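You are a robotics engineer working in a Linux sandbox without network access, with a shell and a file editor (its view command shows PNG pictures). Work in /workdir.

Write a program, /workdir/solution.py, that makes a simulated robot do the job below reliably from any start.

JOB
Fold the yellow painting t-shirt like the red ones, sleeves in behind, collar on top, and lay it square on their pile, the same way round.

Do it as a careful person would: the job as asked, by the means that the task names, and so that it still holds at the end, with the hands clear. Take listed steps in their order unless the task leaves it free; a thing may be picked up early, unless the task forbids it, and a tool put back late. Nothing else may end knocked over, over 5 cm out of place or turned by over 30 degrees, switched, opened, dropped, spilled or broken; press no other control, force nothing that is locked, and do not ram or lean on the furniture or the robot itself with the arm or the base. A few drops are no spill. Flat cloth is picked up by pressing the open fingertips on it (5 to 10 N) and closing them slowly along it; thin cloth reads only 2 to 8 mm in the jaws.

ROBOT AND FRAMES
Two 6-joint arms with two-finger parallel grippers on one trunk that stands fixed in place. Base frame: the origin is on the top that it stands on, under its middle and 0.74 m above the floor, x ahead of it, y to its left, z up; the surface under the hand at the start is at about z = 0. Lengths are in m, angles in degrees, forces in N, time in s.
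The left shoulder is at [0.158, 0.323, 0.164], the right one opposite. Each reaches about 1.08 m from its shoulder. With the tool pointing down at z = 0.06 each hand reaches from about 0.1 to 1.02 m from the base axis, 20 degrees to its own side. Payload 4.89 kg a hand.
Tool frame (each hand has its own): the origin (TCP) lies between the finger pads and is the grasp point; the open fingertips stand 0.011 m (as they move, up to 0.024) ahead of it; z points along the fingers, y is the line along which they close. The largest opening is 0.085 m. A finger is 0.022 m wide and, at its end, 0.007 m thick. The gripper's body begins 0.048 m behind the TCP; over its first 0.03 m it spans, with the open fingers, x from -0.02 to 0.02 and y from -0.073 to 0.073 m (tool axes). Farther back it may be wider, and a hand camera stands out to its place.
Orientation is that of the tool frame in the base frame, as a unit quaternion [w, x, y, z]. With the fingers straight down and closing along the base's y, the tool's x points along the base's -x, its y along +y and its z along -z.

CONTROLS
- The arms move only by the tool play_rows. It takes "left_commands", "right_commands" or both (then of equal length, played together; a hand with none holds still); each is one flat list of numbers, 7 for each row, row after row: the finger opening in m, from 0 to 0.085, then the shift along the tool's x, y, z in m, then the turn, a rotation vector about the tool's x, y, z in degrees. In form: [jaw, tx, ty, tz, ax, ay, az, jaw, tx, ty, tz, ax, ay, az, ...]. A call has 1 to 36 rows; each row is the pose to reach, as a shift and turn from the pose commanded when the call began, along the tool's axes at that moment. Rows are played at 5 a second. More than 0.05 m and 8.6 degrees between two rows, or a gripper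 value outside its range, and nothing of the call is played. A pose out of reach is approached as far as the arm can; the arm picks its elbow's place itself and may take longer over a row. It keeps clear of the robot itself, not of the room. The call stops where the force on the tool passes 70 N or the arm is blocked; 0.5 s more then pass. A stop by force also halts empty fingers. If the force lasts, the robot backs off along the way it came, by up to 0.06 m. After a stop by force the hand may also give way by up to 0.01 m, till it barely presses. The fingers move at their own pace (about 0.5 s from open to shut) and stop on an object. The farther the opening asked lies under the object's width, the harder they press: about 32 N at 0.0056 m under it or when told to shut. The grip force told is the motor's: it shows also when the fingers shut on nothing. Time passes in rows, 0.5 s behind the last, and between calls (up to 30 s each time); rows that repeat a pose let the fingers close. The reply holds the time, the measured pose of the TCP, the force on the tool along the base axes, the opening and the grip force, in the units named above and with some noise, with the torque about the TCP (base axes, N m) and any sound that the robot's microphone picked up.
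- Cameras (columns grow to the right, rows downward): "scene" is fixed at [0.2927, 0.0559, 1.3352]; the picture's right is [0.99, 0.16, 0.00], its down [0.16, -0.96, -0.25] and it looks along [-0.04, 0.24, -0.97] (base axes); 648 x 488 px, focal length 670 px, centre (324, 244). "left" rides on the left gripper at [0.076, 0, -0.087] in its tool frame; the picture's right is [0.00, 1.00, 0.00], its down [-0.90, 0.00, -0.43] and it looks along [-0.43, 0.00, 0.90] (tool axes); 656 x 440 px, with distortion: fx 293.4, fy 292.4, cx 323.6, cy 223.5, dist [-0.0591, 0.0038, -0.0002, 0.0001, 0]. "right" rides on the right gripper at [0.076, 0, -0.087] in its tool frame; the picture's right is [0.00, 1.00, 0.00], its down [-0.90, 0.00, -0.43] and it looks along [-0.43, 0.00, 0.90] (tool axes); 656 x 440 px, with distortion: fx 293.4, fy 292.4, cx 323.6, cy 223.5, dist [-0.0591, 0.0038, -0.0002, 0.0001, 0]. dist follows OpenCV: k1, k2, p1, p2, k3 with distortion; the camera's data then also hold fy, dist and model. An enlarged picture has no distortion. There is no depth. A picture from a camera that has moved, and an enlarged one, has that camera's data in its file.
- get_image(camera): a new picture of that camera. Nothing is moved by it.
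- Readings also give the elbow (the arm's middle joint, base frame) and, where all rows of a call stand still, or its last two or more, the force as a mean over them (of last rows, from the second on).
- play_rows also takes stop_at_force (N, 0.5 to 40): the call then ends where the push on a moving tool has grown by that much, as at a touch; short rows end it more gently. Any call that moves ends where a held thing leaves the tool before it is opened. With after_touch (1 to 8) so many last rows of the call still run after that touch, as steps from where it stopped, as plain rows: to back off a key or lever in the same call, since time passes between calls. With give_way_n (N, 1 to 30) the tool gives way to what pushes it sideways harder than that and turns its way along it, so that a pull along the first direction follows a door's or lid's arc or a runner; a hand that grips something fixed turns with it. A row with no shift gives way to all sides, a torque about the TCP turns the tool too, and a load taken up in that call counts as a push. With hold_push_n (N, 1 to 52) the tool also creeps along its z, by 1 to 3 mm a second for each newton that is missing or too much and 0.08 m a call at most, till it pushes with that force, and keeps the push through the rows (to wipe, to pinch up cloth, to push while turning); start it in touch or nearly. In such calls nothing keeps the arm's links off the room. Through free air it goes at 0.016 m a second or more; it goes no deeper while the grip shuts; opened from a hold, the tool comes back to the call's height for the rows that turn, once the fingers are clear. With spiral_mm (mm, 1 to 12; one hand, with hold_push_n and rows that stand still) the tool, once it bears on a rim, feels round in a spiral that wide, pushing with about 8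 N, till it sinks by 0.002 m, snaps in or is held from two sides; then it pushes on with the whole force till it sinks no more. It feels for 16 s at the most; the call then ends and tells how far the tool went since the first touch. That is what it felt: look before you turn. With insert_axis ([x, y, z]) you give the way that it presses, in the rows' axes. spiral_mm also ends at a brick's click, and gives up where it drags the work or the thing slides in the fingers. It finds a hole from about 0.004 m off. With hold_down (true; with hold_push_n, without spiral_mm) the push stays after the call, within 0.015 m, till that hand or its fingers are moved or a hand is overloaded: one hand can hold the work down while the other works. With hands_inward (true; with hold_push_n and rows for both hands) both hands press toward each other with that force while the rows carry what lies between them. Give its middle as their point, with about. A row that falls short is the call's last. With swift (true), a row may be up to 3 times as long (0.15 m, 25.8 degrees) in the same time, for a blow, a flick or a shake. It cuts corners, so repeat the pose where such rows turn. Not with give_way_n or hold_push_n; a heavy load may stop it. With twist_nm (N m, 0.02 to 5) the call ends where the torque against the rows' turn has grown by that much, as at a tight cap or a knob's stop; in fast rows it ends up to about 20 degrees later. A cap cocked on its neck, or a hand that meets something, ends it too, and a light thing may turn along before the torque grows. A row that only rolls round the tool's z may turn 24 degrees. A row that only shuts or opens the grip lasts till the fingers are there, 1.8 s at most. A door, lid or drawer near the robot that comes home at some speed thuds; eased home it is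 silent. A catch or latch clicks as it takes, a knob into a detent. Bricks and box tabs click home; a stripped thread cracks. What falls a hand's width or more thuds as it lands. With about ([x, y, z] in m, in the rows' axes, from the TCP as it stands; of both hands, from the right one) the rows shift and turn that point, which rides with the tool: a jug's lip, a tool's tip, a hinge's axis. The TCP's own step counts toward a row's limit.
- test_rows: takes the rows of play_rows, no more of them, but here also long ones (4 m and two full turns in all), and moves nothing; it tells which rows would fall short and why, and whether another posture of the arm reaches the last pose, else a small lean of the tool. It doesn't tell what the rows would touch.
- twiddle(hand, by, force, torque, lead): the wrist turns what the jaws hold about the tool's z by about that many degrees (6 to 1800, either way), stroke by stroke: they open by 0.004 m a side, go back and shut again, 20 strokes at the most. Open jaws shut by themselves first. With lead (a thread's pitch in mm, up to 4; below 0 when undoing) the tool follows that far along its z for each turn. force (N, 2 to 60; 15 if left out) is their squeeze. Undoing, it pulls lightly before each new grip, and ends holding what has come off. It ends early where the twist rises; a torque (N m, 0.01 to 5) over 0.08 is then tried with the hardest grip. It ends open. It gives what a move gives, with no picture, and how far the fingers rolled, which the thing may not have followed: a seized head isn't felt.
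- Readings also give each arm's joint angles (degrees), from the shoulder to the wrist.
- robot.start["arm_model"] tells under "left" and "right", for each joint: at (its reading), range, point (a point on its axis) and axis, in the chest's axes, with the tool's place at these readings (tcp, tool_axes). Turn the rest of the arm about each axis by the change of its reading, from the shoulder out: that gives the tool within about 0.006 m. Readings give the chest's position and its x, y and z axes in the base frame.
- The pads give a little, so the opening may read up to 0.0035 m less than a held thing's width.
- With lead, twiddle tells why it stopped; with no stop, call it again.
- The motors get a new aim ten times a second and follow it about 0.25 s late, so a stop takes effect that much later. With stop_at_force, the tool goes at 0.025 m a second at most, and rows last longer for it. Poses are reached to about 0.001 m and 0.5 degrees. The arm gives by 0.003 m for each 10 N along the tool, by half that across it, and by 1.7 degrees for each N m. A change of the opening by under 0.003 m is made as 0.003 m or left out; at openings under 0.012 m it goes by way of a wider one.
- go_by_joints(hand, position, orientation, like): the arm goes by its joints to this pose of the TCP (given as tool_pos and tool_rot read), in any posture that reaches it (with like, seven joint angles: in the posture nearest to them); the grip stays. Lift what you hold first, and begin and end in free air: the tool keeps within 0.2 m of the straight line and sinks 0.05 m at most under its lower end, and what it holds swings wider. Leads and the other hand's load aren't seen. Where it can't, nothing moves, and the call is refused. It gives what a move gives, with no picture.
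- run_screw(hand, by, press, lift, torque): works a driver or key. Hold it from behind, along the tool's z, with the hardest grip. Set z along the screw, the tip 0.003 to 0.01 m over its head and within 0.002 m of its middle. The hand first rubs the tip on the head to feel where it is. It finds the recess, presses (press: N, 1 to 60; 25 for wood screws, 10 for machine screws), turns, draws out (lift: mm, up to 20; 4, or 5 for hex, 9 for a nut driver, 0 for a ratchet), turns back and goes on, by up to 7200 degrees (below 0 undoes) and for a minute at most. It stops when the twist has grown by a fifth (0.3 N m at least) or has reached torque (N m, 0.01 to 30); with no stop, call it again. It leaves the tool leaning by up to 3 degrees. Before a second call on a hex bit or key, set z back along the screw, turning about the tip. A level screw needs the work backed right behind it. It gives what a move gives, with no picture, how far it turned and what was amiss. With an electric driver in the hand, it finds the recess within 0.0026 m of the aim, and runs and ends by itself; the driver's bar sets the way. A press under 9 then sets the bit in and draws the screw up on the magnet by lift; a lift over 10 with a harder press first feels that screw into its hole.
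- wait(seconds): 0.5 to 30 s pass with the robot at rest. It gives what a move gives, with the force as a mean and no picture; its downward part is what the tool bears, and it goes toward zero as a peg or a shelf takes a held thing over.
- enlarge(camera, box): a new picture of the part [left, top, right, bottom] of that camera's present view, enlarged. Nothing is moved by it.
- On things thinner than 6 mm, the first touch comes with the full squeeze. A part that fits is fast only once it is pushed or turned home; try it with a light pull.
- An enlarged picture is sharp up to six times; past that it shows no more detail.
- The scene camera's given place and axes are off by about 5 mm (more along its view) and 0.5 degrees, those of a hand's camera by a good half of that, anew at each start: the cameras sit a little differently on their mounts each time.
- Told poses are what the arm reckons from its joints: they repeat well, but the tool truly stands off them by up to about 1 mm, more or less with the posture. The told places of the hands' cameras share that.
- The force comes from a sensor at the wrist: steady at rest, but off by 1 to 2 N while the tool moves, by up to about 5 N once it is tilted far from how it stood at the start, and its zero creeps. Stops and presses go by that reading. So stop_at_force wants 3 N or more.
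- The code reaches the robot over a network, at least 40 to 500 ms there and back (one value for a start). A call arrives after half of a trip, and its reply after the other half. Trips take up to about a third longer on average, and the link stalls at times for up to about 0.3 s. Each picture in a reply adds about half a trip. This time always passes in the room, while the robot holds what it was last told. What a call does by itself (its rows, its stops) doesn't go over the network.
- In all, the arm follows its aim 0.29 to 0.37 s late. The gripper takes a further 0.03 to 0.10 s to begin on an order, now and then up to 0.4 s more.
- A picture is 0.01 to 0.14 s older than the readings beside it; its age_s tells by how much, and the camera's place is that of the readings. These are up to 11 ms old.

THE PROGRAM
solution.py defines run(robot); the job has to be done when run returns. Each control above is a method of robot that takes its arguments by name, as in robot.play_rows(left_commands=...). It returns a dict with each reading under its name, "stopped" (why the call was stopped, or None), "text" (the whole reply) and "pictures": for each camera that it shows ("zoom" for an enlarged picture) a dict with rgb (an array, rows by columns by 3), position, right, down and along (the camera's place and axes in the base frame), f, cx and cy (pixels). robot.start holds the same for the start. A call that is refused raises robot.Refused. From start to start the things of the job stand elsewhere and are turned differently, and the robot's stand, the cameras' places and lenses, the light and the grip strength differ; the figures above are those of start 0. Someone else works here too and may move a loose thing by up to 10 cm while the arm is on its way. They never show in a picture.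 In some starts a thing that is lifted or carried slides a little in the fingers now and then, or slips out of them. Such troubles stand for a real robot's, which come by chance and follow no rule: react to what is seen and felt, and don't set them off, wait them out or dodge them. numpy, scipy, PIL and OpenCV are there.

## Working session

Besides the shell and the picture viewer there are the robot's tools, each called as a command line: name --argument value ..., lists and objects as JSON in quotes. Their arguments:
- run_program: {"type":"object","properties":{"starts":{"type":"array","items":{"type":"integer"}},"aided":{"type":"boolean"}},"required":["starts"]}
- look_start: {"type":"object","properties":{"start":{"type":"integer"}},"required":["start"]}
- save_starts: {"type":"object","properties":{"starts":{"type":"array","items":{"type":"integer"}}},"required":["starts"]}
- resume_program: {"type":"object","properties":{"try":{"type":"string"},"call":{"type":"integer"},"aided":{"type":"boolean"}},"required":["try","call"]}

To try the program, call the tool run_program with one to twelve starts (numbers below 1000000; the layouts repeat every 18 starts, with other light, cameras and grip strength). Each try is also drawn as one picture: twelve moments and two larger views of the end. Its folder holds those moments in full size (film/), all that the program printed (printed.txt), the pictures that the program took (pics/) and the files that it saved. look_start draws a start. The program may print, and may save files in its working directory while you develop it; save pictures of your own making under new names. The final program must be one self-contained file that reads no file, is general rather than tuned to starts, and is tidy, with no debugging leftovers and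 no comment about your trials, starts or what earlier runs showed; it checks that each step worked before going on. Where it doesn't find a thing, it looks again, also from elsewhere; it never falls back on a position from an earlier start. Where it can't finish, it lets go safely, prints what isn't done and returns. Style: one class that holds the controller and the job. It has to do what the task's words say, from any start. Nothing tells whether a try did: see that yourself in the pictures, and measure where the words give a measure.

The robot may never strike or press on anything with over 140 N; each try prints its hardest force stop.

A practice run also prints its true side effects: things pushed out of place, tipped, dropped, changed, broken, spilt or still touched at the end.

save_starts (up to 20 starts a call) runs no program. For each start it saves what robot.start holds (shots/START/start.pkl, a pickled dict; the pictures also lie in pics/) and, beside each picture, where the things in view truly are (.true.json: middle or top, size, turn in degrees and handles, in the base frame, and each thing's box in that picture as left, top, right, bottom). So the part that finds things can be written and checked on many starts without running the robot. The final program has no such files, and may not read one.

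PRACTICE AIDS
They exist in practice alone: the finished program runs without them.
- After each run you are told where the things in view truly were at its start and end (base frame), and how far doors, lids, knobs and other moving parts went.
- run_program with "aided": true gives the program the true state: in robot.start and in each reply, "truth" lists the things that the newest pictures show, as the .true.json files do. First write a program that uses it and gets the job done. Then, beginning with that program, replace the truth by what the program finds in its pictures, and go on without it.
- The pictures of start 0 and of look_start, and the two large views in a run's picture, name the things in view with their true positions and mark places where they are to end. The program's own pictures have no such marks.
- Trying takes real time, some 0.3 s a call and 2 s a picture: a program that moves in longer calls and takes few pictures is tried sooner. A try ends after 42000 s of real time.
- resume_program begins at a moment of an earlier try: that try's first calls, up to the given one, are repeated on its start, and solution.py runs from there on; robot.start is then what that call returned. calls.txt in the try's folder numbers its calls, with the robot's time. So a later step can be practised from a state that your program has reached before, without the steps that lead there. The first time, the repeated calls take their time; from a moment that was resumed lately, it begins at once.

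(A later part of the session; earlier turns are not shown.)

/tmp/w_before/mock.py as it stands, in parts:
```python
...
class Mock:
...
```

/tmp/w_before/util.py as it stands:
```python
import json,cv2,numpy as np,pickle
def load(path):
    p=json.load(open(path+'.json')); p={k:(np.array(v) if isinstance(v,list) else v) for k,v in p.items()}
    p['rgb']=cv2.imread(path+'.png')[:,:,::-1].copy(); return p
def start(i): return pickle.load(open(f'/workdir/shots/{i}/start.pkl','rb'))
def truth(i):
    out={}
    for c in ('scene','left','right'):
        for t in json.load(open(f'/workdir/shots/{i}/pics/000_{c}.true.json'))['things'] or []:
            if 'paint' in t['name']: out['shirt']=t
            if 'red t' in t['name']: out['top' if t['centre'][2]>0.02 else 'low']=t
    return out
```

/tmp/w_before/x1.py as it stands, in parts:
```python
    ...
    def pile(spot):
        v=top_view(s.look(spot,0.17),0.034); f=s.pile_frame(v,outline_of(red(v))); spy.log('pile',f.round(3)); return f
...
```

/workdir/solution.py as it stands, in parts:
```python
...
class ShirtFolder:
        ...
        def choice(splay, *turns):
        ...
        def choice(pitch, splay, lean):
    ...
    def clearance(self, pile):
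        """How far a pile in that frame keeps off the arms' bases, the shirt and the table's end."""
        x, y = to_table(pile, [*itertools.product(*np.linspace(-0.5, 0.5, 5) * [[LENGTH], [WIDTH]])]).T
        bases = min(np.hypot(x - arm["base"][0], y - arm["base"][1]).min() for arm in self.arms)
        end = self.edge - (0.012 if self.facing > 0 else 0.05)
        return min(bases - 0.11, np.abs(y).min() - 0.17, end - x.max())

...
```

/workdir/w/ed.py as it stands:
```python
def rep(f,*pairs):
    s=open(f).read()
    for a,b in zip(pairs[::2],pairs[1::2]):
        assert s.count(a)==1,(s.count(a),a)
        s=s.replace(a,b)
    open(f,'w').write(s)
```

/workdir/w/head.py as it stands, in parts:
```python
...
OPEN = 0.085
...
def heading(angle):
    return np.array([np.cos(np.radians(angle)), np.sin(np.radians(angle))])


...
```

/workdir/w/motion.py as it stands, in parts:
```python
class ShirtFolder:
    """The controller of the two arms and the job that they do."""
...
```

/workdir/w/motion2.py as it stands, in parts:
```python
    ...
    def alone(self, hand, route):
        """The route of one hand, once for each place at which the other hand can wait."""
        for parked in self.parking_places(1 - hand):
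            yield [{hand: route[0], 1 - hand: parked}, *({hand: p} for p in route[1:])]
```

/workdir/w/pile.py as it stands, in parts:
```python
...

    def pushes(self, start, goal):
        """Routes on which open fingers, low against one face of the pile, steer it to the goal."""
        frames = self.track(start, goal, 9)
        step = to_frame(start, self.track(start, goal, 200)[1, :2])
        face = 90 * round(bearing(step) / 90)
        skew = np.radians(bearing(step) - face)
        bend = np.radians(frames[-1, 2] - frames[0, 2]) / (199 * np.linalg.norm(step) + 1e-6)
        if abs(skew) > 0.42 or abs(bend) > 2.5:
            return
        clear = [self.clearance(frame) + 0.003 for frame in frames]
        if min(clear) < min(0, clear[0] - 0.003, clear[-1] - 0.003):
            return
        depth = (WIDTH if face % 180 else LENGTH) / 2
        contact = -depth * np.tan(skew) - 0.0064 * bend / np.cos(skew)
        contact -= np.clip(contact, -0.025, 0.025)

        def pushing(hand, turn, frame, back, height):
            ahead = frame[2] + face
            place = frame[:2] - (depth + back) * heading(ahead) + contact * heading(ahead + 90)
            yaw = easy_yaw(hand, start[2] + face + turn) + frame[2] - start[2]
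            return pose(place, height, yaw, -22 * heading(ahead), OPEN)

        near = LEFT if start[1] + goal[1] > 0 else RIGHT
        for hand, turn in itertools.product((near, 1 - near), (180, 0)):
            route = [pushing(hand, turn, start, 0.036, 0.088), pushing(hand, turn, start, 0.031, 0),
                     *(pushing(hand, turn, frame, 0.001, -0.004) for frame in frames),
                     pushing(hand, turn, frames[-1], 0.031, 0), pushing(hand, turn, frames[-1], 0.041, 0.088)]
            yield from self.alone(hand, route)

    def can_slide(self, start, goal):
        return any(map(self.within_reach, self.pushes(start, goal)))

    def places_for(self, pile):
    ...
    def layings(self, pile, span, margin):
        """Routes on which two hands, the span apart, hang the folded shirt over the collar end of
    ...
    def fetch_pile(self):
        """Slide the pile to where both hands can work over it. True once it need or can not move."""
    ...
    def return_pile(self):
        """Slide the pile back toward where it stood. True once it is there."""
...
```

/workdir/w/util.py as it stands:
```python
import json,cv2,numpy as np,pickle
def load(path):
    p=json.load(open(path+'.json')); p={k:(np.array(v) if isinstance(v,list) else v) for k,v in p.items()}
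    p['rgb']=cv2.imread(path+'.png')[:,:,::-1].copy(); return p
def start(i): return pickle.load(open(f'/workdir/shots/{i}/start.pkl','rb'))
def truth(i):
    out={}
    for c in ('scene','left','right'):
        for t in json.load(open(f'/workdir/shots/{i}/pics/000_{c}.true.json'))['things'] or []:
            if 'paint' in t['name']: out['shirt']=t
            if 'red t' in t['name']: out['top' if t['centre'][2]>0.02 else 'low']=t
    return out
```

View /tmp/m.png

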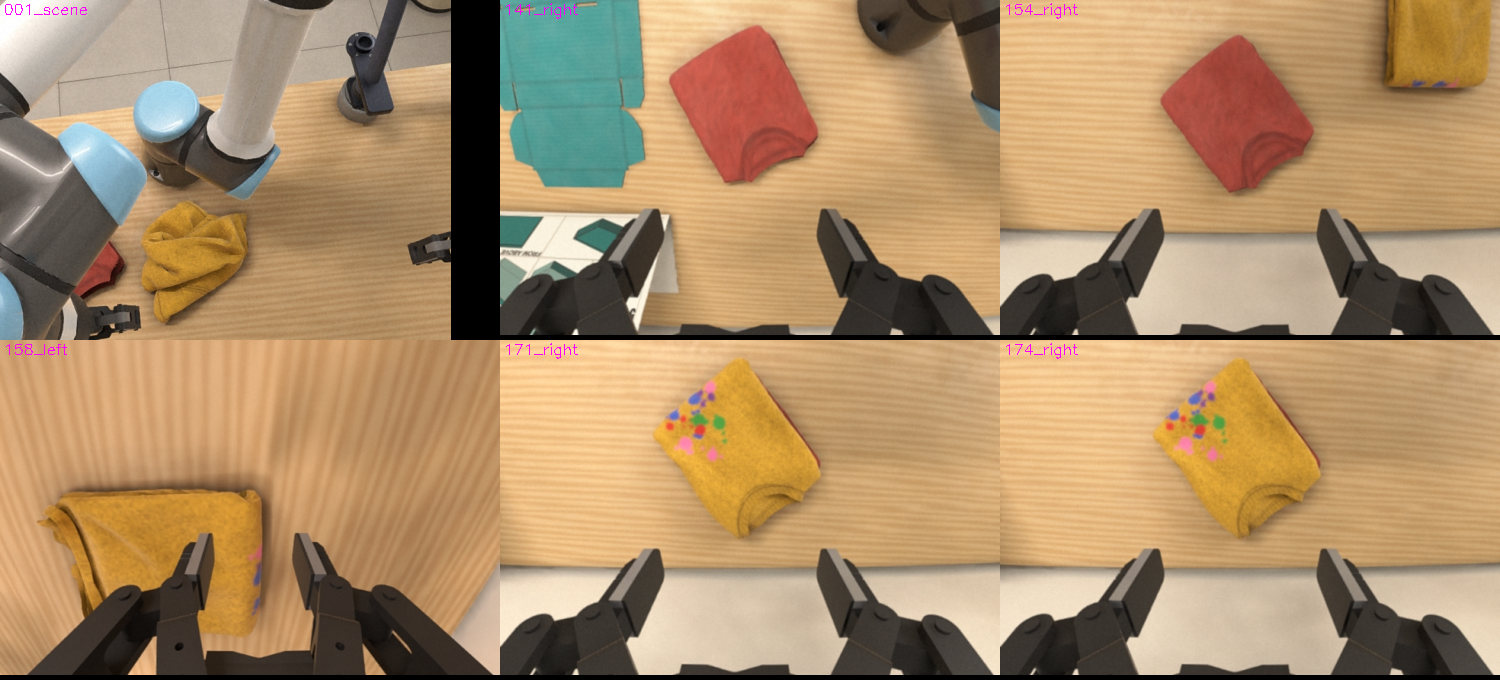

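```bash
cd /workdir/w; cat cloth.py; cat fin.sh; nproc
```

```text
    # Handling cloth

    def pinch(self, grips, drifts):
        """Press the open fingertips on the cloth and shut them along it while they drift."""
        before = {hand: self.read(hand, "wrist_force")[2] for hand in grips}
        opening = max(grip[6] for grip in grips.values())
        self.play([{hand: at_height(grip, self.level + 0.04) for hand, grip in grips.items()}])
        self.touch_down([{hand: at_height(self.at[hand], touching_height(self.at[hand], opening) - 0.0015)
                          for hand in grips}])
        least = 3.5 if self.misses else -np.inf      # fingers astride a narrow tip bear on nothing
        for _ in range(3):
            push = {hand: self.read(hand, "wrist_force")[2] - before[hand] for hand in grips}
            amiss = {hand: force - 7.5 for hand, force in push.items() if not least < force < 14}
            if not amiss:
                break
            self.play([{hand: shifted(self.at[hand], rise=0.0004 * amiss[hand]) for hand in amiss}])

        def shutting(hand, share, jaw):
            sinking = touching_height(self.at[hand], opening) - touching_height(self.at[hand], jaw)
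            return shifted(self.at[hand], share * drifts[hand], 0.003 * share - sinking, jaw=jaw)

        jaws = [*np.arange(opening - 0.007, 0.0115, -0.007), 0, 0]
        self.play([{hand: shutting(hand, count / len(jaws), jaw) for hand in grips}
                   for count, jaw in enumerate(jaws, 1)])
        return all(self.has_cloth(hand) for hand in grips)

    def meets_evenly(self, grips):
        """Whether the leaning that the wall asks for leaves both fingers of each hand low."""
        step = np.array([grips.get(hand, self.at[hand]) for hand in HANDS])
        extra = self.keep_off_wall(step[None], 0)[0] - step
        return all(abs(extra[hand, 4:6] @ heading(grip[3] + 90)) < 8 or grip[2] > 0
                   for hand, grip in grips.items())

    def take(self, routes, outline, drifts, purpose):
        """Pinch the cloth at the first step of the first route that can be followed, and return
        the rest of that route. Where the cloth is not there or not caught, return None."""
        def from_above(route):
            hover = {hand: at_height(p, max(p[2], HOVER_HEIGHT)) for hand, p in route[0].items()}
            return [hover, *route]

        route = self.reach(from_above(route) for route in routes if self.meets_evenly(route[0]))
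        if not route:
            raise RuntimeError(f"the arms find no way to {purpose}")
        grips = {hand: p for hand, p in route[1].items() if p[2] < HOVER_HEIGHT}
        hand = min(grips)
        if self.still_there(hand, grips[hand][:2], outline):
            if self.pinch(grips, drifts):
                self.holding, self.misses = set(grips), 0
                self.lies = "heaped" if self.level else self.lies
                return route[2:]
            self.let_go()
        self.misses += 1
        if self.misses % 3 == 0:
            raise RuntimeError(f"the fingers did not catch the cloth to {purpose}")
        return None

    @staticmethod
    def stroke(ends, onward, jaw=0.03):
        """A route that lets go at these poses and strokes the edge flat in the given direction."""
        moves = ((0.002, 0), (0.004, 0), (0.006, 0.001), (0.025, 0.005), (0.045, 0.01), (0.05, 0.05))
        return [{hand: shifted(end, by * onward, rise, jaw=jaw) for hand, end in ends.items()}
                for by, rise in moves]

    def release(self, route):
        self.holding = set()
        self.play(route)

    def let_go(self):
        """Open the shut hands where they are and draw them up."""
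        shut = {hand: self.at[hand] for hand in HANDS if self.at[hand, 6] == 0}
        self.release(self.stroke(shut, 0 * X, 0.045))

    # Opening the shirt out

    def trailing(self, hand, yaw, turn):
        """Poses that hang the shirt from the hand and drag it down across the table."""
        yaw = nearest_turn(bearing(self.facing * X) + turn, yaw)
        return [pose(WORK_SPOT + self.facing * y * Y, height, yaw)
                for y, height in (*[(0.17, 0.57)] * 5, (0.17, 0.4), (-0.23, 0.03), (-0.27, 0.011))]

    @staticmethod
    def tip_grips(hand, outline, tip):
        """The poses in which the hand can pinch across the tip, each with its turn from the cloth."""
        inward = unit(around(outline, tip, 0.045).mean(axis=0) - tip)
        place = tip + 0.02 * inward
        return [(pose(place, 0, easy_yaw(hand, bearing(inward) + turn), lean * inward, 0.04), turn)
                for lean in (0, 20, 35) for turn in (0, 180)]

    def trail(self, outline, tips):
        """Hang the shirt from the first of the tips that a hand can take, and lay it out long."""
        def routes():
            for tip in tips:
                near = LEFT if tip[1] > 0 else RIGHT
                for hand in (near, 1 - near):
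                    for grip, turn in self.tip_grips(hand, outline, tip):
                        lifted = shifted(grip, 0.2 * (WORK_SPOT - tip), 0.2, jaw=0)
                        yield from self.alone(hand, [grip, lifted, *self.trailing(hand, grip[3], turn)])

        route = self.take(routes(), outline, [0 * X] * 2, "lift the shirt")
        if route:
            self.lay_out(route)

    def lay_out(self, route):
        self.play(route)
        self.let_go()
        self.lies, self.shirt = "trailed", WORK_SPOT - 0.07 * self.facing * Y
        self.trails, self.spreads = self.trails + 1, 0

    def stretch(self, limit):
        """Draw the hands apart till the cloth between them is taut, and return their distance."""
        def pull():
            return self.read(RIGHT, "wrist_force")[1] - self.read(LEFT, "wrist_force")[1]

        slack, span = pull(), self.at[LEFT, 1] - self.at[RIGHT, 1]
        while span < limit - 0.002:
            step = min(limit / 24, limit - span)
            self.play([{hand: shifted(self.at[hand], SIDE[hand] * step / 2 * Y) for hand in HANDS}])
            span += step
            if pull() > slack + 2.5:
                return span - limit / 32
        return span

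    def hang_and_lay(self, outline, choices, inward, limit, up, down, onward):
        """Take the shirt with both hands, stretch it at the end of the way up and lay it along
        the way down, both given as (x, height). True if the hands caught it."""
        def level(way, span, yaws):
            return [{hand: pose((x, SIDE[hand] * span / 2), height, yaws[hand]) for hand in HANDS}
                    for x, height in way]

        def laying(span, yaws):
            route = level(down, span, yaws)
            return [*route, *self.stroke(route[-1], onward, 0.04)]

        def routes():
            for choice in choices:
                grips = {hand: grip for hand, (grip, _) in enumerate(choice)}
                yaws = [nearest_turn(turn - 90 * side, grip[3]) for side, (grip, turn) in zip(SIDE, choice)]
                span = min(np.linalg.norm((grips[LEFT] - grips[RIGHT])[:2]), limit, 0.37)
                lifted = {hand: shifted(grip, rise=0.09, jaw=0) for hand, grip in grips.items()}
                yield [grips, lifted, *level([*up, up[-1]], span, yaws), *laying(limit, yaws)]

        route = self.take(routes(), outline, [0.009 * inward] * 2, "spread the shirt")
        if not route:
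            return False
        self.play(route[:len(up) + 2])
        route = laying(self.stretch(limit), self.at[:, 3])
        self.play(route[:len(down)])
        self.release(route[len(down):])
        return True

    def spread(self, outline, direction):
        """Spread the shirt between its tip in that direction and the one farthest from it."""
        first = extreme(outline, direction)
        second = outline[np.argmax(np.linalg.norm(outline - first, axis=1))]
        tips = sorted((first, second), key=lambda tip: -tip[1])
        choices = sorted(itertools.product(*(self.tip_grips(hand, outline, tips[hand]) for hand in HANDS)),
                         key=lambda choice: sum(np.hypot(*grip[4:6]) + turn / 20 for grip, turn in choice))
        out, end = min(0.64, self.edge + 0.08), min(0.235, self.edge - 0.302)
        up = (0.45, 0.28), (out, 0.4)
        down = (out - 0.01, 0.35), (out - 0.05, 0.265), (end + 0.11, 0.066), (end + 0.04, 0.016), (end, 0.011)
        if self.hang_and_lay(outline, choices, 0 * X, 0.46, up, down, 0 * X):
            self.lies, self.shirt = "spread", WORK_SPOT
            self.spreads += 1

    def lay_by_hem(self, outline, corners):
        """Hang the shirt from the corners of its hem and lay it flat, collar first."""
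        across = unit(corners[LEFT] - corners[RIGHT])
        inward = heading(bearing(across) + 90)
        grips = [(pose(corners[hand] + 0.013 * inward - 0.016 * SIDE[hand] * across, 0,
                       easy_yaw(hand, bearing(-SIDE[hand] * across)), jaw=0.04), 0) for hand in HANDS]
        end, onward = (max(0.14, self.edge - 0.39), -X) if self.facing > 0 else (self.edge - 0.1, 0 * X)
        way = [(end + self.facing * x, height) for x, height in (
            (0.315, 0.33), (0.425, 0.476), (0.475, 0.476), (0.425, 0.406), (0.275, 0.246), (0.135, 0.096),
            (0.055, 0.021), (0, 0.011))]
        if self.hang_and_lay(outline, [grips], inward, 0.284, way[:3], way[3:], onward):
            self.lies, self.shirt = "by the hem", np.array([end + 0.185 * self.facing, 0])

    def open_out(self):
        """Make the next move toward a shirt that lies flat and face down. True once it does."""
        if self.lies in ("on the pile", "trailed") and not self.return_pile():
            return False
        view, outline = self.find_shirt(0.17 if self.lies in ("heaped", "on the pile") else 0.245)
        tips, hem = tips_of(outline), far_hem(outline)
        if self.lies in ("by the hem", "askew"):
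            face_up = painted(view, outline)
            if self.lies != "askew" and not face_up and self.shirt_frame(FLAT_SHAPE, outline) is not None:
                return True
            sleeve = extreme(outline, self.facing * np.array([0.5, 1 if face_up else -1]))
            self.trail(outline, [sleeve, *tips])
        elif self.lies == "heaped":
            self.trail(outline, np.roll(tips, -(self.misses // 3), axis=0))
        elif self.lies == "on the pile":
            self.trail(outline, [to_table(self.pile, (along, 0.055 * side))
                                 for along in (-0.06, -0.02, 0.03, 0.08) for side in SIDE])
        elif self.lies == "trailed":
            self.spread(outline, self.facing * Y)
        elif hem is not None:
            self.lay_by_hem(outline, hem)
        elif area(outline) > 0.06 and self.spreads < 4:
            self.spread(outline, X)
        else:
            self.trail(outline, [extreme(outline, -self.facing * Y if self.trails % 2 else X), *tips])
        return False

    # Folding

    def fold(self, outline, choices, drifts, onward, purpose):
        """Turn an edge over. Each choice maps the hands to their grip, end pose and rise."""
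        def routes():
            for choice in choices:
                arcs = together({hand: swing(shifted(grip, drifts[hand], 0.003), end, rise)
                                 for hand, (grip, end, rise) in choice.items()})
                grips = {hand: grip for hand, (grip, _, _) in choice.items()}
                yield [grips, *arcs, *self.stroke(arcs[-1], onward)]

        route = self.take(routes(), outline, drifts, purpose)
        if route:
            self.play(route[:6])
            self.release(route[6:])
        return bool(route)

    def fold_side(self, side):
        """Fold one side, with its sleeve, onto the back: first side 1, then side -1."""
        outline = self.find_shirt()[1]
        frame = self.shirt_frame(FLAT_SHAPE[side * FLAT_SHAPE[:, 1] > -0.07], outline)
        if frame is None:
            raise RuntimeError("the shirt does not lie flat")
        frame = centre_line(outline, frame, 0.032 if side < 0 else 0)
        ahead, inward = axes(frame) * [[self.facing], [-side]]
        local = to_frame(frame, outline) * [1, side]
        edge = local[np.abs(local[:, 0] - 0.044) < 0.006, 1].max()
        upper = local[local[:, 0] > 0.26]
        level, cuff = upper[upper[:, 1] > upper[:, 1].max() - 0.012].mean(axis=0)
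        moves = [(0.044, edge, 0.188 - edge, 0.015, 0.024, 0),
                 (level, cuff, 0.185 - cuff, 0.015 if side > 0 else 0.028, 0.55 * (cuff - 0.115), 20)]
        near = LEFT if inward[1] < 0 else RIGHT

        def choice(splay, *turns):
            result = {}
            for hand, turn, move in zip((near, 1 - near), turns, moves[::self.facing]):
                along, start, end, height, rise, lean = move
                yaw, apart = easy_yaw(hand, bearing(ahead) + turn), splay * (hand != near) * ahead
                start, end = to_table(frame, [(along, side * (start - 0.005)), (along, side * end)])
                result[hand] = (pose(start, 0, yaw, apart, 0.04),
                                pose(end, height, yaw, apart + lean * inward), rise)
            return result

        choices = itertools.starmap(choice, itertools.product((0, 12, 24), (180, 0), (180, 0)))
        done = self.fold(outline, choices, [0.009 * inward] * 2, 0.8 * inward, "fold a side in")
        self.shirt = self.shirt + 0.05 * done * inward
        return done

    def fold_up(self):
        """Take the hem next to its two creases and fold it up onto the back."""
        outline = self.find_shirt()[1]
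        frame = self.shirt_frame(STRIP_SHAPE, outline)
        if frame is None:
            raise RuntimeError("the sides are not folded in straight")
        onward, crease = axes(frame)[0], to_frame(frame, outline)[:, 0].max() - LENGTH + 0.005

        def choice(pitch, splay, lean):
            result = {}
            for hand, grip in self.edge_grips(frame, outline, splay, False).items():
                along, across = to_frame(frame, grip[:2])
                end = to_table(frame, (2 * crease - along - 0.02, across))
                result[hand] = (shifted(grip, lean=pitch * onward),
                                pose(end, 0.03, grip[3], grip[4:6] + lean * onward), 0.115)
            return result

        choices = itertools.starmap(choice, itertools.product((0, 5), (0, 8), (20, 5)))
        done = self.fold(outline, choices, [0.016 * onward] * 2, 0.5 * onward, "fold the hem up")
        self.shirt = self.shirt + 0.1 * done * onward
        return done
#!/bin/bash
cd /workdir/w; cat head.py <(echo; echo) motion.py motion2.py see.py cloth.py pile.py | sed -e :a -e '/^\n*$/{$d;N;ba' -e '}' | cat - tail.py > ../solution.py; python3 -m py_compile ../solution.py
2
```

```bash
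cd /workdir/w; cat head.py; cat x10.py
```

```text
"""Fold the yellow t-shirt like the red ones and lay it square on their pile.

The shirt is opened out by its corners, laid face down, folded in at the sides and up from the
hem. Both hands then lift it by that last fold and lay it on the pile, which brings the collar
out on top. A pile that the two hands cannot work over is slid closer first and back afterwards.

A hand's pose is [x, y, z, yaw, lean x, lean y, jaw]: the place of its shut fingertips, its turn
about the vertical, the way and angle by which its body leans from the upright, and its opening.
A step maps hands to poses, and a route is a list of steps. A frame is [x, y, angle] on the table.
"""
import itertools

import cv2
import numpy as np
from scipy.ndimage import distance_transform_edt
from scipy.optimize import least_squares
from scipy.spatial import cKDTree
from scipy.spatial.transform import Rotation

LEFT, RIGHT = HANDS = (0, 1)
NAME = ("left", "right")
SIDE = (1, -1)
X, Y = np.eye(2)

OPEN = 0.085
TIP = 0.024                                  # from the TCP to the shut fingertips
CAMERA = np.array([0.076, 0.0, -0.087])      # in the tool frame
DOWN = np.diag([-1.0, 1.0, -1.0])
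ROW_SHIFT, ROW_TURN, CALL_ROWS = 0.049, 8.4, 36
TABLE_DEPTH = 0.794                          # from the wall to the open edge
TRAVEL_HEIGHT, HOVER_HEIGHT = 0.13, 0.08
WORK_SPOT = np.array([0.34, 0.0])
ATTEMPTS, MOVES = 5, 60                      # the most times the shirt is stacked, and moves for each

VIEW_ORIGIN, VIEW_CELLS, CELL = np.array([-0.06, -0.9]), (450, 900), 0.002

LENGTH, WIDTH, PILE_HEIGHT = 0.229, 0.189, 0.042     # of a folded shirt and of the pile


def mirrored(*edges):
    """Points along the given edges (from, to, count) and along their mirror images."""
    half = np.vstack([np.linspace(*edge) for edge in edges])
    return np.vstack([half, half * [1, -1]])


# Outlines from the middle of the hem toward the collar: of the flat shirt without its sleeves, and
# with its sides folded in. That of a folded shirt is from its middle toward its fold.
FLAT_SHAPE = mirrored(((0, 0.01), (0, 0.14), 8), ((0.02, 0.1515), (0.21, 0.1515), 12),
                      ((0.378, 0.13), (0.415, 0.06), 7), ((0.419, 0.03), (0.415, 0.01), 2))
STRIP_SHAPE = mirrored(((0, 0.01), (0, 0.075), 6), ((0.02, 0.087), (0.36, 0.086), 18),
                       ((0.419, 0.03), (0.415, 0.01), 2))
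PILE_SHAPE = mirrored(((0.111, 0.005), (0.108, 0.065), 7), ((0.09, 0.083), (-0.07, 0.088), 12),
                      ((-0.086, 0.075), (-0.1, 0.048), 3), ((-0.095, 0.035), (-0.09, 0.005), 3))


def unit(vector):
    return vector / np.linalg.norm(vector, axis=-1, keepdims=True)


def heading(angle):
    return np.array([np.cos(np.radians(angle)), np.sin(np.radians(angle))])


def bearing(vector):
    return np.degrees(np.arctan2(vector[1], vector[0]))


def nearest_turn(angle, to):
    return (angle - to + 180) % 360 - 180 + to


def axes(frame):
    return np.array([heading(frame[2]), heading(frame[2] + 90)])


def to_table(frame, points):
    return frame[:2] + np.asarray(points) @ axes(frame)


def to_frame(frame, points):
    return (points - frame[:2]) @ axes(frame).T


def pose(place, height, yaw, lean=(0, 0), jaw=0.0):
    return np.array([*place, height, yaw, *lean, jaw], float)


def shifted(start, by=(0, 0), rise=0.0, lean=(0, 0), jaw=None):
    return pose(start[:2] + by, start[2] + rise, start[3], start[4:6] + lean,
                start[6] if jaw is None else jaw)


def at_height(start, height):
    return shifted(start, rise=height - start[2])


def easy_yaw(hand, yaw):
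    """The same turn, counted so that it lies within the range of this hand's last joint."""
    return nearest_turn(yaw, -35 * SIDE[hand])


def touching_height(grip, jaw):
    """The height of a leaning pose at which the lowest corner of a finger is on the table."""
    pitch, roll = np.radians(np.abs(axes((0, 0, grip[3])) @ grip[4:6]))
    return 0.0105 * pitch + (jaw / 2 + 0.007) * roll


def tool_frames(poses):
    """TCP positions and tool orientations for an array of poses."""
    tilt = Rotation.from_rotvec(np.c_[-poses[:, 5], poses[:, 4], 0 * poses[:, 4]], degrees=True)
    turns = (tilt * Rotation.from_euler("z", poses[:, 3:4], degrees=True)).as_matrix() @ DOWN
    return poses[:, :3] - TIP * turns[:, :, 2], turns


def running_turns(turns):
    """Rotation vectors for a series of turns, which run on past half a turn without a jump."""
    vectors = Rotation.from_matrix(turns).as_rotvec(degrees=True)
    for last, vector in zip(vectors, vectors[1:]):
        if np.linalg.norm(vector - last) > 180:
            vector -= 360 * unit(vector)
    return vectors


def arm_sizes(model, chest):
    """The base point and the link lengths of an arm, from the robot's own description."""
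    point, axis = np.array(model["point"]), unit(np.array(model["axis"]) + 1e-12)
    across = unit(point[1] - point[0])
    return dict(base=point[0] + chest, shoulder=(point[1] - point[0]) @ across,
                upper=np.linalg.norm(np.cross(point[3] - point[1], across)),
                fore=np.linalg.norm(np.cross(point[4] - point[3], across)),
                offset=(point[5] - point[0]) @ across, wrist=abs((point[6] - point[5]) @ axis[5]),
                hand=abs((model["tcp"] - point[5]) @ axis[6]))


def top_view(picture, height):
    """The picture as the level plane at that height would look from straight above."""
    cells = np.indices(VIEW_CELLS).transpose(1, 2, 0) * CELL + VIEW_ORIGIN
    rays = np.dstack([cells, np.full(VIEW_CELLS, height)]) - picture["position"]
    depth = np.maximum(rays @ picture["along"], 1e-3)
    u, v = rays @ picture["right"] / depth, rays @ picture["down"] / depth
    radius2 = np.minimum(u * u + v * v, 4)
    dist = picture.get("dist")
    k1, k2 = (0, 0) if dist is None else dist[:2]
    scale = 1 + radius2 * (k1 + radius2 * k2)
    column = picture["cx"] - 0.5 + picture["f"] * u * scale
    row = picture["cy"] - 0.5 + picture.get("fy", picture["f"]) * v * scale
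    maps = [np.clip(m, -9, 9999).astype(np.float32) for m in (column, row)]
    view = cv2.remap(np.ascontiguousarray(picture["rgb"]), *maps, cv2.INTER_LINEAR)
    return cv2.GaussianBlur(view.astype(np.float32), (0, 0), 0.8) + 4


def yellow(view):
    r, g, b = view.transpose(2, 0, 1)
    return (np.log(g / b) > 0.58) & (r > g) & (g > 25)


def red(view):
    r, g, _ = view.transpose(2, 0, 1)
    return (np.log(r / g) > 0.45) & ~yellow(view) & (r > 25)


def paint(view):
    r, g, b = view.transpose(2, 0, 1)
    return ((b > g) | (g > 1.1 * r)) & (view.max(axis=2) > 50)


def far_edge(views):
    """The x at which the wooden top ends ahead, where its warm colour drops along a whole line."""
    drops = 0
    for view in views:
        warmth, lit = np.log(view[..., 0] / view[..., 2]), view.min(axis=2) > 30
        drops += np.clip(np.where(lit[:-4] & lit[4:], warmth[:-4] - warmth[4:], 0), 0, 0.3).sum(axis=1)
    x = VIEW_ORIGIN[0] + CELL * np.arange(2, VIEW_CELLS[0] - 2)
    return x[np.argmax(drops * (x > 0.45))]


def area(outline):
    return cv2.contourArea(outline.astype(np.float32))


def middle(outline):
    moments = cv2.moments((1000 * outline).astype(np.float32))
    return np.array([moments["m10"], moments["m01"]]) / moments["m00"] / 1000


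def outline_of(mask, least=0.006):
    """The outline of the largest patch on the table, or None if none has the least area."""
    mask = cv2.morphologyEx(mask.astype(np.uint8), cv2.MORPH_CLOSE, np.ones((3, 3), np.uint8))
    contours = cv2.findContours(mask, cv2.RETR_EXTERNAL, cv2.CHAIN_APPROX_NONE)[0]
    outlines = [VIEW_ORIGIN + CELL * contour[:, 0, ::-1] for contour in contours]
    outlines = [o for o in outlines if area(o) > least and middle(o)[0] < 0.62]
    return max(outlines, key=area, default=None)


def inside(outline):
    """The cells of a top view that lie within the outline."""
    cells = np.round((outline - VIEW_ORIGIN) / CELL).astype(np.int32)[:, ::-1]
    return cv2.fillPoly(np.zeros(VIEW_CELLS, np.uint8), [cells], 1) > 0


def sample(image, places):
    """The values of a top view at these places."""
    cells = np.round((places - VIEW_ORIGIN) / CELL).astype(int)
    return image[tuple(np.clip(cells, 0, np.subtract(VIEW_CELLS, 1)).T)]


def fit(shape, outline, frame):
    """The frame near the given one in which the shape lies best on the outline, and its gaps."""
    tree = cKDTree(outline)

    def gaps(trial):
        return tree.query(to_table(trial, shape))[0]

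    for scale in (0.03, 0.006):
        frame = least_squares(gaps, frame, loss="cauchy", f_scale=scale, x_scale=[1, 1, 250]).x
    return frame, gaps(frame)


def extreme(outline, direction):
    return outline[np.argmax(outline @ direction)]


def around(outline, point, radius):
    """The places within the outline that lie within the radius of the point."""
    places = VIEW_ORIGIN + CELL * np.argwhere(inside(outline))
    return places[np.linalg.norm(places - point, axis=1) < radius]


def tips_of(outline):
    """The points at which the cloth sticks out, those with the least cloth about them first."""
    hull = cv2.convexHull(outline.astype(np.float32))[:, 0].astype(float)
    tips = []
    for tip in sorted(hull, key=lambda point: len(around(outline, point, 0.12))):
        if all(np.linalg.norm(tip - other) > 0.05 for other in tips):
            tips.append(tip)
    return tips


def far_hem(outline):
    """The left and right corner of a hem that lies on the far side, or None if none lies so."""
    far = outline[outline[:, 0] > outline[:, 0].max() - 0.14]
    corners = np.array([extreme(far, (1, 0.6 * side)) + extreme(far, (1, 1.2 * side)) for side in SIDE]) / 2
    across = corners[LEFT] - corners[RIGHT]
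    frame = np.array([*corners.mean(axis=0), bearing(across) + 90])
    half = np.linalg.norm(across) / 2
    shape = mirrored(((0, 0), (0, half), 8), ((0.015, half), (0.1, half), 5))
    gap, lopsided = (cKDTree(outline).query(to_table(frame, points))[0].mean()
                     for points in (shape, to_frame(frame, outline) * [1, -1]))
    return corners if 0.122 < half < 0.16 and gap < 0.018 and lopsided < 0.03 else None


def collar_of(outline, direction):
    """The middle between the two tips of the collar, at the shirt's end in that direction."""
    hull = cv2.approxPolyDP(cv2.convexHull(outline.astype(np.float32)), 0.003, True)[:, 0]
    sides = np.roll(hull, -1, axis=0) - hull
    return extreme((hull + sides / 2)[np.linalg.norm(sides, axis=1) > 0.07], direction)


def centre_line(outline, frame, offset):
    """The frame, turned to run through the collar and at the offset from the middle of the body."""
    along, across = to_frame(frame, outline).T
    marks = [to_frame(frame, collar_of(outline, axes(frame)[0]))]
    for level in np.linspace(0.05, 0.21, 8):
        row = across[np.abs(along - level) < 0.006]
        marks.append((level, (row.max() + row.min()) / 2 + offset))
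    slope, start = np.polyfit(*np.transpose(marks), 1)
    return np.array([*to_table(frame, (0, start)), frame[2] + np.degrees(slope)])


def overhang(outline, frame):
    """How far the outline reaches past the four sides of a folded shirt in that frame."""
    local = to_frame(frame, outline)
    return np.array([-local.min(axis=0), local.max(axis=0)]) - [LENGTH / 2, WIDTH / 2]


def sticking_out(outline):
    """How far any narrow part of the outline stands out from its body."""
    core = distance_transform_edt(inside(outline)) * CELL > 0.02
    return sample(distance_transform_edt(~core), outline).max() * CELL - 0.02


def with_paint(view, outline):
    """The outline without the notches that paint marks cut into it."""
    hull = inside(cv2.convexHull(outline.astype(np.float32))[:, 0])
    marks = distance_transform_edt(~(hull & (paint(view) | red(view)))) < 4
    return outline_of(inside(outline) | (hull & marks))


def painted(view, outline):
    """Whether the paint marks of the shirt's front show within the outline."""
    within = distance_transform_edt(inside(outline)) > 4
    return (within & paint(view)).sum() * CELL ** 2 > 0.0003


def swing(start, end, rise):
    """Poses along the arc on which an edge of the cloth is turned over."""
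    start = shifted(start, jaw=0)
    return [shifted(start + share * (end - start), rise=rise * height)
            for share, height in ((0.08, 0.35), (0.28, 0.8), (0.5, 1), (0.72, 0.8), (0.92, 0.35), (1, 0))]


def together(paths):
    """The route on which each hand follows its own list of poses."""
    return [dict(zip(paths, poses)) for poses in zip(*paths.values())]
def run(robot):
    robot.start['pictures']=pickle.load(open('/workdir/shots/3/start.pkl','rb'))['pictures']
    spy,s=spied(robot); s.home=np.array([0.269,-0.587,182]); s.pile=np.array([0.35,-0.428,182]); s.lies='on the pile'
    print(s.carry_out([s.return_pile],12),s.pile); s.clear_hands()
```

```bash
cd /workdir/w; mkdir -p old/v4; cp head.py motion.py motion2.py see.py cloth.py pile.py old/v4/; cat > t25.py <<'E'
# statistics of fetch and return on the mock: t25.py file n amp layouts
import sys,runpy,glob,json,time; from util import *
from mock import Mock
G=runpy.run_path(sys.argv[1]); globals().update({k:v for k,v in G.items() if k[0]!='_'})
N=int(sys.argv[2]); amp=float(sys.argv[3])
for st in map(int,sys.argv[4:]):
    T=json.load(open(glob.glob('/workdir/shots/%d/**/*scene.true.json'%st,recursive=True)[0])); T=T if isinstance(T,list) else T['things']
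    t=max((t for t in T if 'red t' in t['name']),key=lambda t:t['centre'][2],default=None)
    out=''; s=ShirtFolder(Mock(st,[])); e0=s.edge; s.find_pile=lambda *a:None; t0=time.time(); bad=[]; goals=[]
    def slide(g): goals.append(g); s.pile=g+rng.normal(size=3)*[0.009,0.009,3]
    s.slide=slide
    for k in range(N):
        rng=np.random.default_rng(k); d=rng.uniform(-1,1,3)*[amp,amp,2]; s.edge=e0+rng.uniform(-.008,.008)
        s.home=None; s.pile=np.array([*t['centre'][:2],t['yaw']-90])+d; n=m=0
        try:
            while not s.fetch_pile() and n<6: n+=1
            ok=any(s.layings(s.pile,0.125,0)); s.pile=s.pile+rng.normal(size=3)*[0.006,0.006,3]
            while not s.return_pile() and m<8: m+=1
        except RuntimeError: m='X'; bad.append((round(s.edge,3),s.pile.round(3).tolist(),s.home.round(3).tolist()))
        out+=' %d%s%s'%(n,'/' if ok else '!',m)
    print(st,t['centre'][:2],t['yaw']-90,out,'%.1fs'%((time.time()-t0)/N),flush=True)
    for b in bad: print('    ',b,flush=True)
E
python - <<'E'
from ed import rep
rep('pile.py','''    def pushes(self, start, goal):
        """Routes on which open fingers, low against one face of the pile, steer it to the goal."""
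''','''    def pushes(self, start, goal, leans=(22, 14, 6)):
        """Routes on which open fingers, low against one face of the pile, steer it to the goal.
        The hand leans back; where it lacks room for that, it begins more upright."""
''','''        def pushing(hand, turn, frame, back, height):''','''        def pushing(hand, turn, frame, back, height, lean):''',
'''-22 * heading(ahead), OPEN)''','''-lean * heading(ahead), OPEN)''',
'''        for hand, turn in itertools.product((near, 1 - near), (180, 0)):
            route = [pushing(hand, turn, start, 0.036, 0.088), pushing(hand, turn, start, 0.031, 0),
                     *(pushing(hand, turn, frame, 0.001, -0.004) for frame in frames),
                     pushing(hand, turn, frames[-1], 0.031, 0), pushing(hand, turn, frames[-1], 0.041, 0.088)]
            yield from self.alone(hand, route)

    def can_slide(self, start, goal):
        return any(map(self.within_reach, self.pushes(start, goal)))
''','''        for lean, hand, turn in itertools.product(leans, (near, 1 - near), (180, 0)):
            way = [(start, 0.036, 0.088, lean), (start, 0.031, 0, lean),
                   *((frame, 0.001, -0.004, by) for frame, by in zip(frames, np.linspace(lean, 22, 9))),
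                   (frames[-1], 0.031, 0, 22), (frames[-1], 0.041, 0.088, 22)]
            yield from self.alone(hand, [pushing(hand, turn, *place) for place in way])

    def can_slide(self, start, goal):
        """Whether a hand has ample room to push the pile from the start to the goal."""
        return any(map(self.within_reach, self.pushes(start, goal, [22])))
''')
E
./fin.sh; export OMP_NUM_THREADS=1 OPENBLAS_NUM_THREADS=1; (timeout 560 python t25.py old/final_v4.py 20 0.01 11 7 3 > /tmp/a.txt 2>&1 &  timeout 560 python t25.py ../solution.py 20 0.01 11 7 3 > /tmp/b.txt 2>&1; wait); cat /tmp/a.txt; echo; cat /tmp/b.txt
```

```text
11 [0.239, -0.676] -152.0  1/1 1/2 1/X 1/1 3/1 2/1 1/1 2/X 1/1 1/2 1/1 1/2 4/1 1/1 1/1 2/1 1/2 1/3 1/2 1/2 21.9s
     (np.float64(0.727), [0.521, -0.308, -141.381], [0.234, -0.68, -150.743])
     (np.float64(0.73), [0.515, -0.319, -140.262], [0.242, -0.668, -150.897])

11 [0.239, -0.676] -152.0  1/1 1/1 1/1 1/1 3/1 2/1 1/1 2/1 1/1 1/1 1/1 1/2 4/1 1/1 1/1 2/1 1/2 1/3 1/2 1/1 20.4s
```

```bash
cd /workdir/w; export OMP_NUM_THREADS=1 OPENBLAS_NUM_THREADS=1; (python t25.py ../solution.py 50 0.015 11 7 > /tmp/a.txt 2>&1 &  python t25.py ../solution.py 30 0.015 3 5 15 0 6 13 > /tmp/b.txt 2>&1; wait); cat /tmp/a.txt; echo; cat /tmp/b.txt
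```

```text
Still running in the background as job /tmp/bash_jobs.1000/3dee7c632817 (pid 8764).
```

```bash
sleep 500; cat /tmp/a.txt; echo; cat /tmp/b.txt
```

```text
11 [0.239, -0.676] -152.0  1/1 1/1 1/1 1/1 3/1 1/1 1/1 1!2 1/1 1/1 1/1 1/2 1/1 1/1 1/1 1/1 1/2 1/3 2/1 1/1 1/2 1/1 1/1 1/2 1/1 1/1 1/1 1/1 1/3 1/2 1/2 1/1 1/2 1/1 3/1 1/1 1/1 1/1 1/1 1/2 1/1 1/1 1/1 1/1 1/1 1/1 1/1 1!2 1/1 1/1 17.0s
7 [0.255, -0.633] -157.0  1/1 1/1 3/1 1/1 1/1 4/1 1/1 1/1 3/1 1/1 1/1 0!0 1/1 1/1 1/1 1/1 1/1 1/1 1/1 1/1 1/1 1/1 1/1 2!1 1/1 1/1 1/1 1/1 1!1 1/1 1/1 1/1 3/1 1/1 1/1 1!1 1/4 1/1 1/1 1/1 2/1 1/1 1/1 1/1 1/1 1/1 1/1 1/1 1/1 1/1 10.9s

3 [0.269, -0.588] -178.0  1/3 1/1 1/2 1/2 1/1 1/1 1/1 1/1 1/1 1/1 1/1 0!0 1/3 1/1 1/2 1/1 1/1 1/4 1/1 1/1 1/1 1/5 1/1 1/1 1/1 1/1 1/1 1/3 1/1 0!0 8.4s
5 [0.292, 0.461] 3.0  1/1 1/1 1/1 1/1 0/0 0/0 1/1 1/1 2/1 1/1 0/0 1/1 1/1 0/0 1/0 1/1 1/1 2/1 1/1 1/1 1/1 1/1 1/1 1/1 1/1 1/1 1/1 1/1 0/0 1/1 1.9s
15 [0.369, 0.607] 33.0  1/1 1/1 1/1 1/1 1/1 1/1 1/1 1/1 1/1 1!1 2/1 1/1 1/1 2/1 2/1 1/1 1/1 1/1 1/1 1/1 1/1 1/1 1/1 1/1 1/1 1/1 1/1 1/1 1/1 1/1 3.4s
0 [0.31, 0.433] -5.0  0/0 0/0 1/1 1/1 0/0 0/0 0/0 0/0 0/0 0/0 0/0 1/1 1/1 0/0 0/0 0/0 0/0 0/0 0/0 0/0 1/1 0/0 1/1 0/0 1/1 1/1 0/0 0/0 0/0 1/1 0.5s
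6 [0.297, 0.518] 21.0  0/0 0/0 1/2 1/1 0/0 0/0 0/0 0/0 0/0 0/0 0/0 1/1 0/0 0/0 0/0 0/0 0/0 0/0 0/0 0/0 0/0 0/0 0/0 0/0 1/1 1/1 0/0 0/0 0/0 1/1 1.1s
13 [0.294, 0.497] 18.0  0/0 0/0 1/2 1/1 0/0 0/0 1/1 0/0 2/1 0/0 0/0 1/1 1/1 0/0 0/0 0/0 0/0 0/0 1/2 0/0 1/1 0/0 1/1 0/0 1/1 1/1 1/1 0/0 0/0 1/1 1.9s
```

```bash
cd /workdir/w; cat > t26.py <<'E'
from h1 import *
from mock import Mock
import json
for st in range(18):
    T=json.load(open(glob.glob('/workdir/shots/%d/**/*scene.true.json'%st,recursive=True)[0])); T=T if isinstance(T,list) else T['things']
    s=ShirtFolder(Mock(st,[])); t=max((t for t in T if 'red t' in t['name']),key=lambda t:t['centre'][2],default=None)
    print(st,'edge %.3f'%s.edge,s.facing,t and (t['centre'][:2],t['yaw']-90),np.round(s.arms[0]['base'],3),[(u['name'][:12],u['centre'][:2],u.get('yaw')) for u in T if 'red t' not in u['name']][:4])
E
python t26.py | cut -c1-260; head -5 t13.py t14.py t15.py t16.py | cut -c1-200
```

```text
0 edge 0.572 1 ([0.31, 0.433], -5.0) [0.06  0.42  0.164] [('painting t-s', [0.231, 0.147], None), ('teal box lef', [0.47, 0.622], None), ('teal box lef', [0.382, 0.622], None), ('teal box fro', [0.468, 0.745], None)]
1 edge 0.520 1 ([0.325, 0.494], -29.0) [0.06  0.42  0.164] [('painting t-s', [0.223, 0.215], None), ('teal box lef', [0.42, 0.672], None), ('teal box lef', [0.332, 0.672], None)]
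2 edge 0.572 1 ([0.321, 0.476], 23.0) [0.06  0.42  0.164] [('painting t-s', [0.33, 0.189], None), ('teal box lef', [0.47, 0.672], None), ('teal box lef', [0.382, 0.672], None), ('teal box lef', [0.297, 0.672], None)]
3 edge 0.726 -1 ([0.269, -0.588], -178.0) [0.06  0.42  0.164] [('painting t-s', [0.266, -0.272], None), ('teal box lef', [0.288, -0.782], None), ('teal box lef', [0.204, -0.772], None)]
4 edge 0.574 1 ([0.428, 0.465], 3.0) [0.06  0.42  0.164] [('painting t-s', [0.312, 0.205], None), ('teal box lef', [0.47, 0.672], None), ('teal box lef', [0.382, 0.672], None), ('teal box lef', [0.297, 0.672], None)]
5 edge 0.566 1 ([0.292, 0.461], 3.0) [0.06  0.42  0.164] [('painting t-s', [0.312, 0.192], None), ('teal box lef', [0.382, 0.672], None), ('teal box lef', [0.47, 0.672], None), ('teal box lef', [0.297, 0.672], None)]
6 edge 0.568 1 ([0.297, 0.518], 21.0) [0.06  0.42  0.164] [('painting t-s', [0.236, 0.192], None), ('teal box lef', [0.47, 0.672], None), ('teal box lef', [0.382, 0.672], None), ('teal box lef', [0.297, 0.672], None)]
7 edge 0.728 -1 ([0.255, -0.633], -157.0) [0.06  0.42  0.164] [('painting t-s', [0.275, -0.308], None)]
8 edge 0.568 1 ([0.392, 0.479], 2.0) [0.06  0.42  0.164] [('painting t-s', [0.301, 0.173], None), ('teal box lef', [0.382, 0.672], None), ('teal box lef', [0.297, 0.672], None), ('teal box lef', [0.47, 0.672], None)]
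9 edge 0.568 1 ([0.336, 0.504], 19.0) [0.06  0.42  0.164] [('painting t-s', [0.335, 0.201], None), ('teal box lef', [0.382, 0.672], None), ('teal box lef', [0.297, 0.672], None), ('teal box lef', [0.47, 0.672], None)]
10 edge 0.520 1 ([0.313, 0.511], -24.0) [0.06  0.42  0.164] [('painting t-s', [0.182, 0.187], None), ('teal box lef', [0.42, 0.672], None), ('teal box lef', [0.332, 0.672], None), ('teal box inn', [0.467, 0.795], None)]
11 edge 0.734 -1 ([0.239, -0.676], -152.0) [0.06  0.42  0.164] [('painting t-s', [0.286, -0.419], None), ('teal box lef', [0.288, -0.882], None)]
12 edge 0.518 1 ([0.33, 0.444], -16.0) [0.06  0.42  0.164] [('painting t-s', [0.207, 0.162], None), ('teal box lef', [0.42, 0.622], None), ('teal box lef', [0.332, 0.622], None), ('teal box inn', [0.467, 0.745], None)]
13 edge 0.566 1 ([0.294, 0.497], 18.0) [0.06  0.42  0.164] [('painting t-s', [0.334, 0.178], None), ('teal box lef', [0.382, 0.672], None), ('teal box lef', [0.297, 0.672], None), ('teal box lef', [0.47, 0.672], None)]
14 edge 0.522 1 ([0.324, 0.462], 27.0) [0.06  0.42  0.164] [('painting t-s', [0.158, 0.15], None), ('teal box lef', [0.42, 0.622], None), ('teal box lef', [0.332, 0.622], None), ('teal box lef', [0.247, 0.622], None)]
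15 edge 0.570 1 ([0.369, 0.607], 33.0) [0.06  0.42  0.164] [('painting t-s', [0.316, 0.325], None), ('teal box lef', [0.47, 0.772], None), ('teal box lef', [0.382, 0.772], None), ('teal box lef', [0.297, 0.772], None)]
16 edge 0.570 1 ([0.387, 0.447], -21.0) [0.06  0.42  0.164] [('painting t-s', [0.215, 0.122], None), ('teal box lef', [0.47, 0.622], None), ('teal box lef', [0.382, 0.622], None), ('teal box inn', [0.517, 0.745], None)]
17 edge 0.520 1 ([0.352, 0.467], 3.0) [0.06  0.42  0.164] [('painting t-s', [0.183, 0.163], None), ('teal box lef', [0.332, 0.622], None), ('teal box lef', [0.42, 0.622], None), ('teal box lef', [0.247, 0.622], None)]
==> t13.py <==
from h1 import *
from mock import Mock
st=int(sys.argv[1]); p=np.array(eval(sys.argv[2])); s=ShirtFolder(Mock(st,[])); print(st,s.edge)
for g in s.places_for(p):
    if s.can_slide(p,g):

==> t14.py <==
# replay real looks through the planner on the mock
from h1 import *
from mock import Mock
class Got(Exception): pass
for run in sorted(sum((glob.glob('/workdir/runs/%s*'%r) for r in sys.argv[1:]),[])):

==> t15.py <==
from h1 import *
from mock import Mock
for st in (12,0):
  s=ShirtFolder(Mock(st,[])); print(s.edge,s.arms[0])
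  for end in np.arange(0.05,0.19,0.02):

==> t16.py <==
from h1 import *
from mock import Mock
np.set_printoptions(suppress=True,precision=3,linewidth=200)
r='/workdir/runs/034_start183/pics/'; P=sorted(p[:-4] for p in glob.glob(r+'*.png'))
s=ShirtFolder(Mock(3,[])); home=np.array([0.268,-0.588,182]); pile=np.array([0.44,-0.39,160])
```

```bash
cd /workdir/w; cat > t27.py <<'E'
# fetch and return on the mock over the whole range of placements: t27.py file n layout [seeds]
import sys,runpy,glob,json,time; from util import *
from mock import Mock
np.set_printoptions(suppress=True,precision=3,linewidth=200)
G=runpy.run_path(sys.argv[1]); globals().update({k:v for k,v in G.items() if k[0]!='_'})
N=int(sys.argv[2]); st=int(sys.argv[3]); s=ShirtFolder(Mock(st,[])); e0=s.edge; s.find_pile=lambda *a:None
def slide(g): goals.append(g); s.pile=g+rng.normal(size=3)*[0.009,0.009,3]
s.slide=slide; res=[]
for k in (map(int,sys.argv[4:]) if sys.argv[4:] else range(N)):
    rng=np.random.default_rng(k); goals=[]; t0=time.time()
    while True:
        s.edge=(e0 if s.facing<0 else rng.choice([0.52,0.57]))+rng.uniform(-.006,.006)
        p=rng.uniform([0.27,0.42,-35],[0.44,0.63,35]) if s.facing>0 else rng.uniform([0.22,-0.7,145],[0.34,-0.5,215])
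        if s.clearance(p)>-0.005: break
    s.home=None; s.pile=p; n=m=0; ok=None
    try:
        while not s.fetch_pile() and n<6: n+=1
        ok=[int(any(s.layings(s.pile,w,0))) for w in (0.122,0.13,0.14)]; s.pile=s.pile+rng.normal(size=3)*[0.006,0.006,3]
        while not s.return_pile() and m<8: m+=1
    except RuntimeError: m='X'
    res.append('%d%s%s'%(n,'/' if ok==[1,1,1] else '!',m))
    if ok!=[1,1,1] or m=='X' or n>3 or m>3: print(k,'%.3f'%s.edge,p,n,m,ok,goals[:1],'%.0fs'%(time.time()-t0),flush=True)
print(*res)
E
export OMP_NUM_THREADS=1 OPENBLAS_NUM_THREADS=1; cp ../solution.py /tmp/s5.py; (python t27.py /tmp/s5.py 60 7 > /tmp/a.txt 2>&1 &  python t27.py /tmp/s5.py 150 0 > /tmp/b.txt 2>&1; wait); cat /tmp/a.txt; echo; cat /tmp/b.txt
```

```text
Still running in the background as job /tmp/bash_jobs.1000/79a8e46de335 (pid 9133).
```

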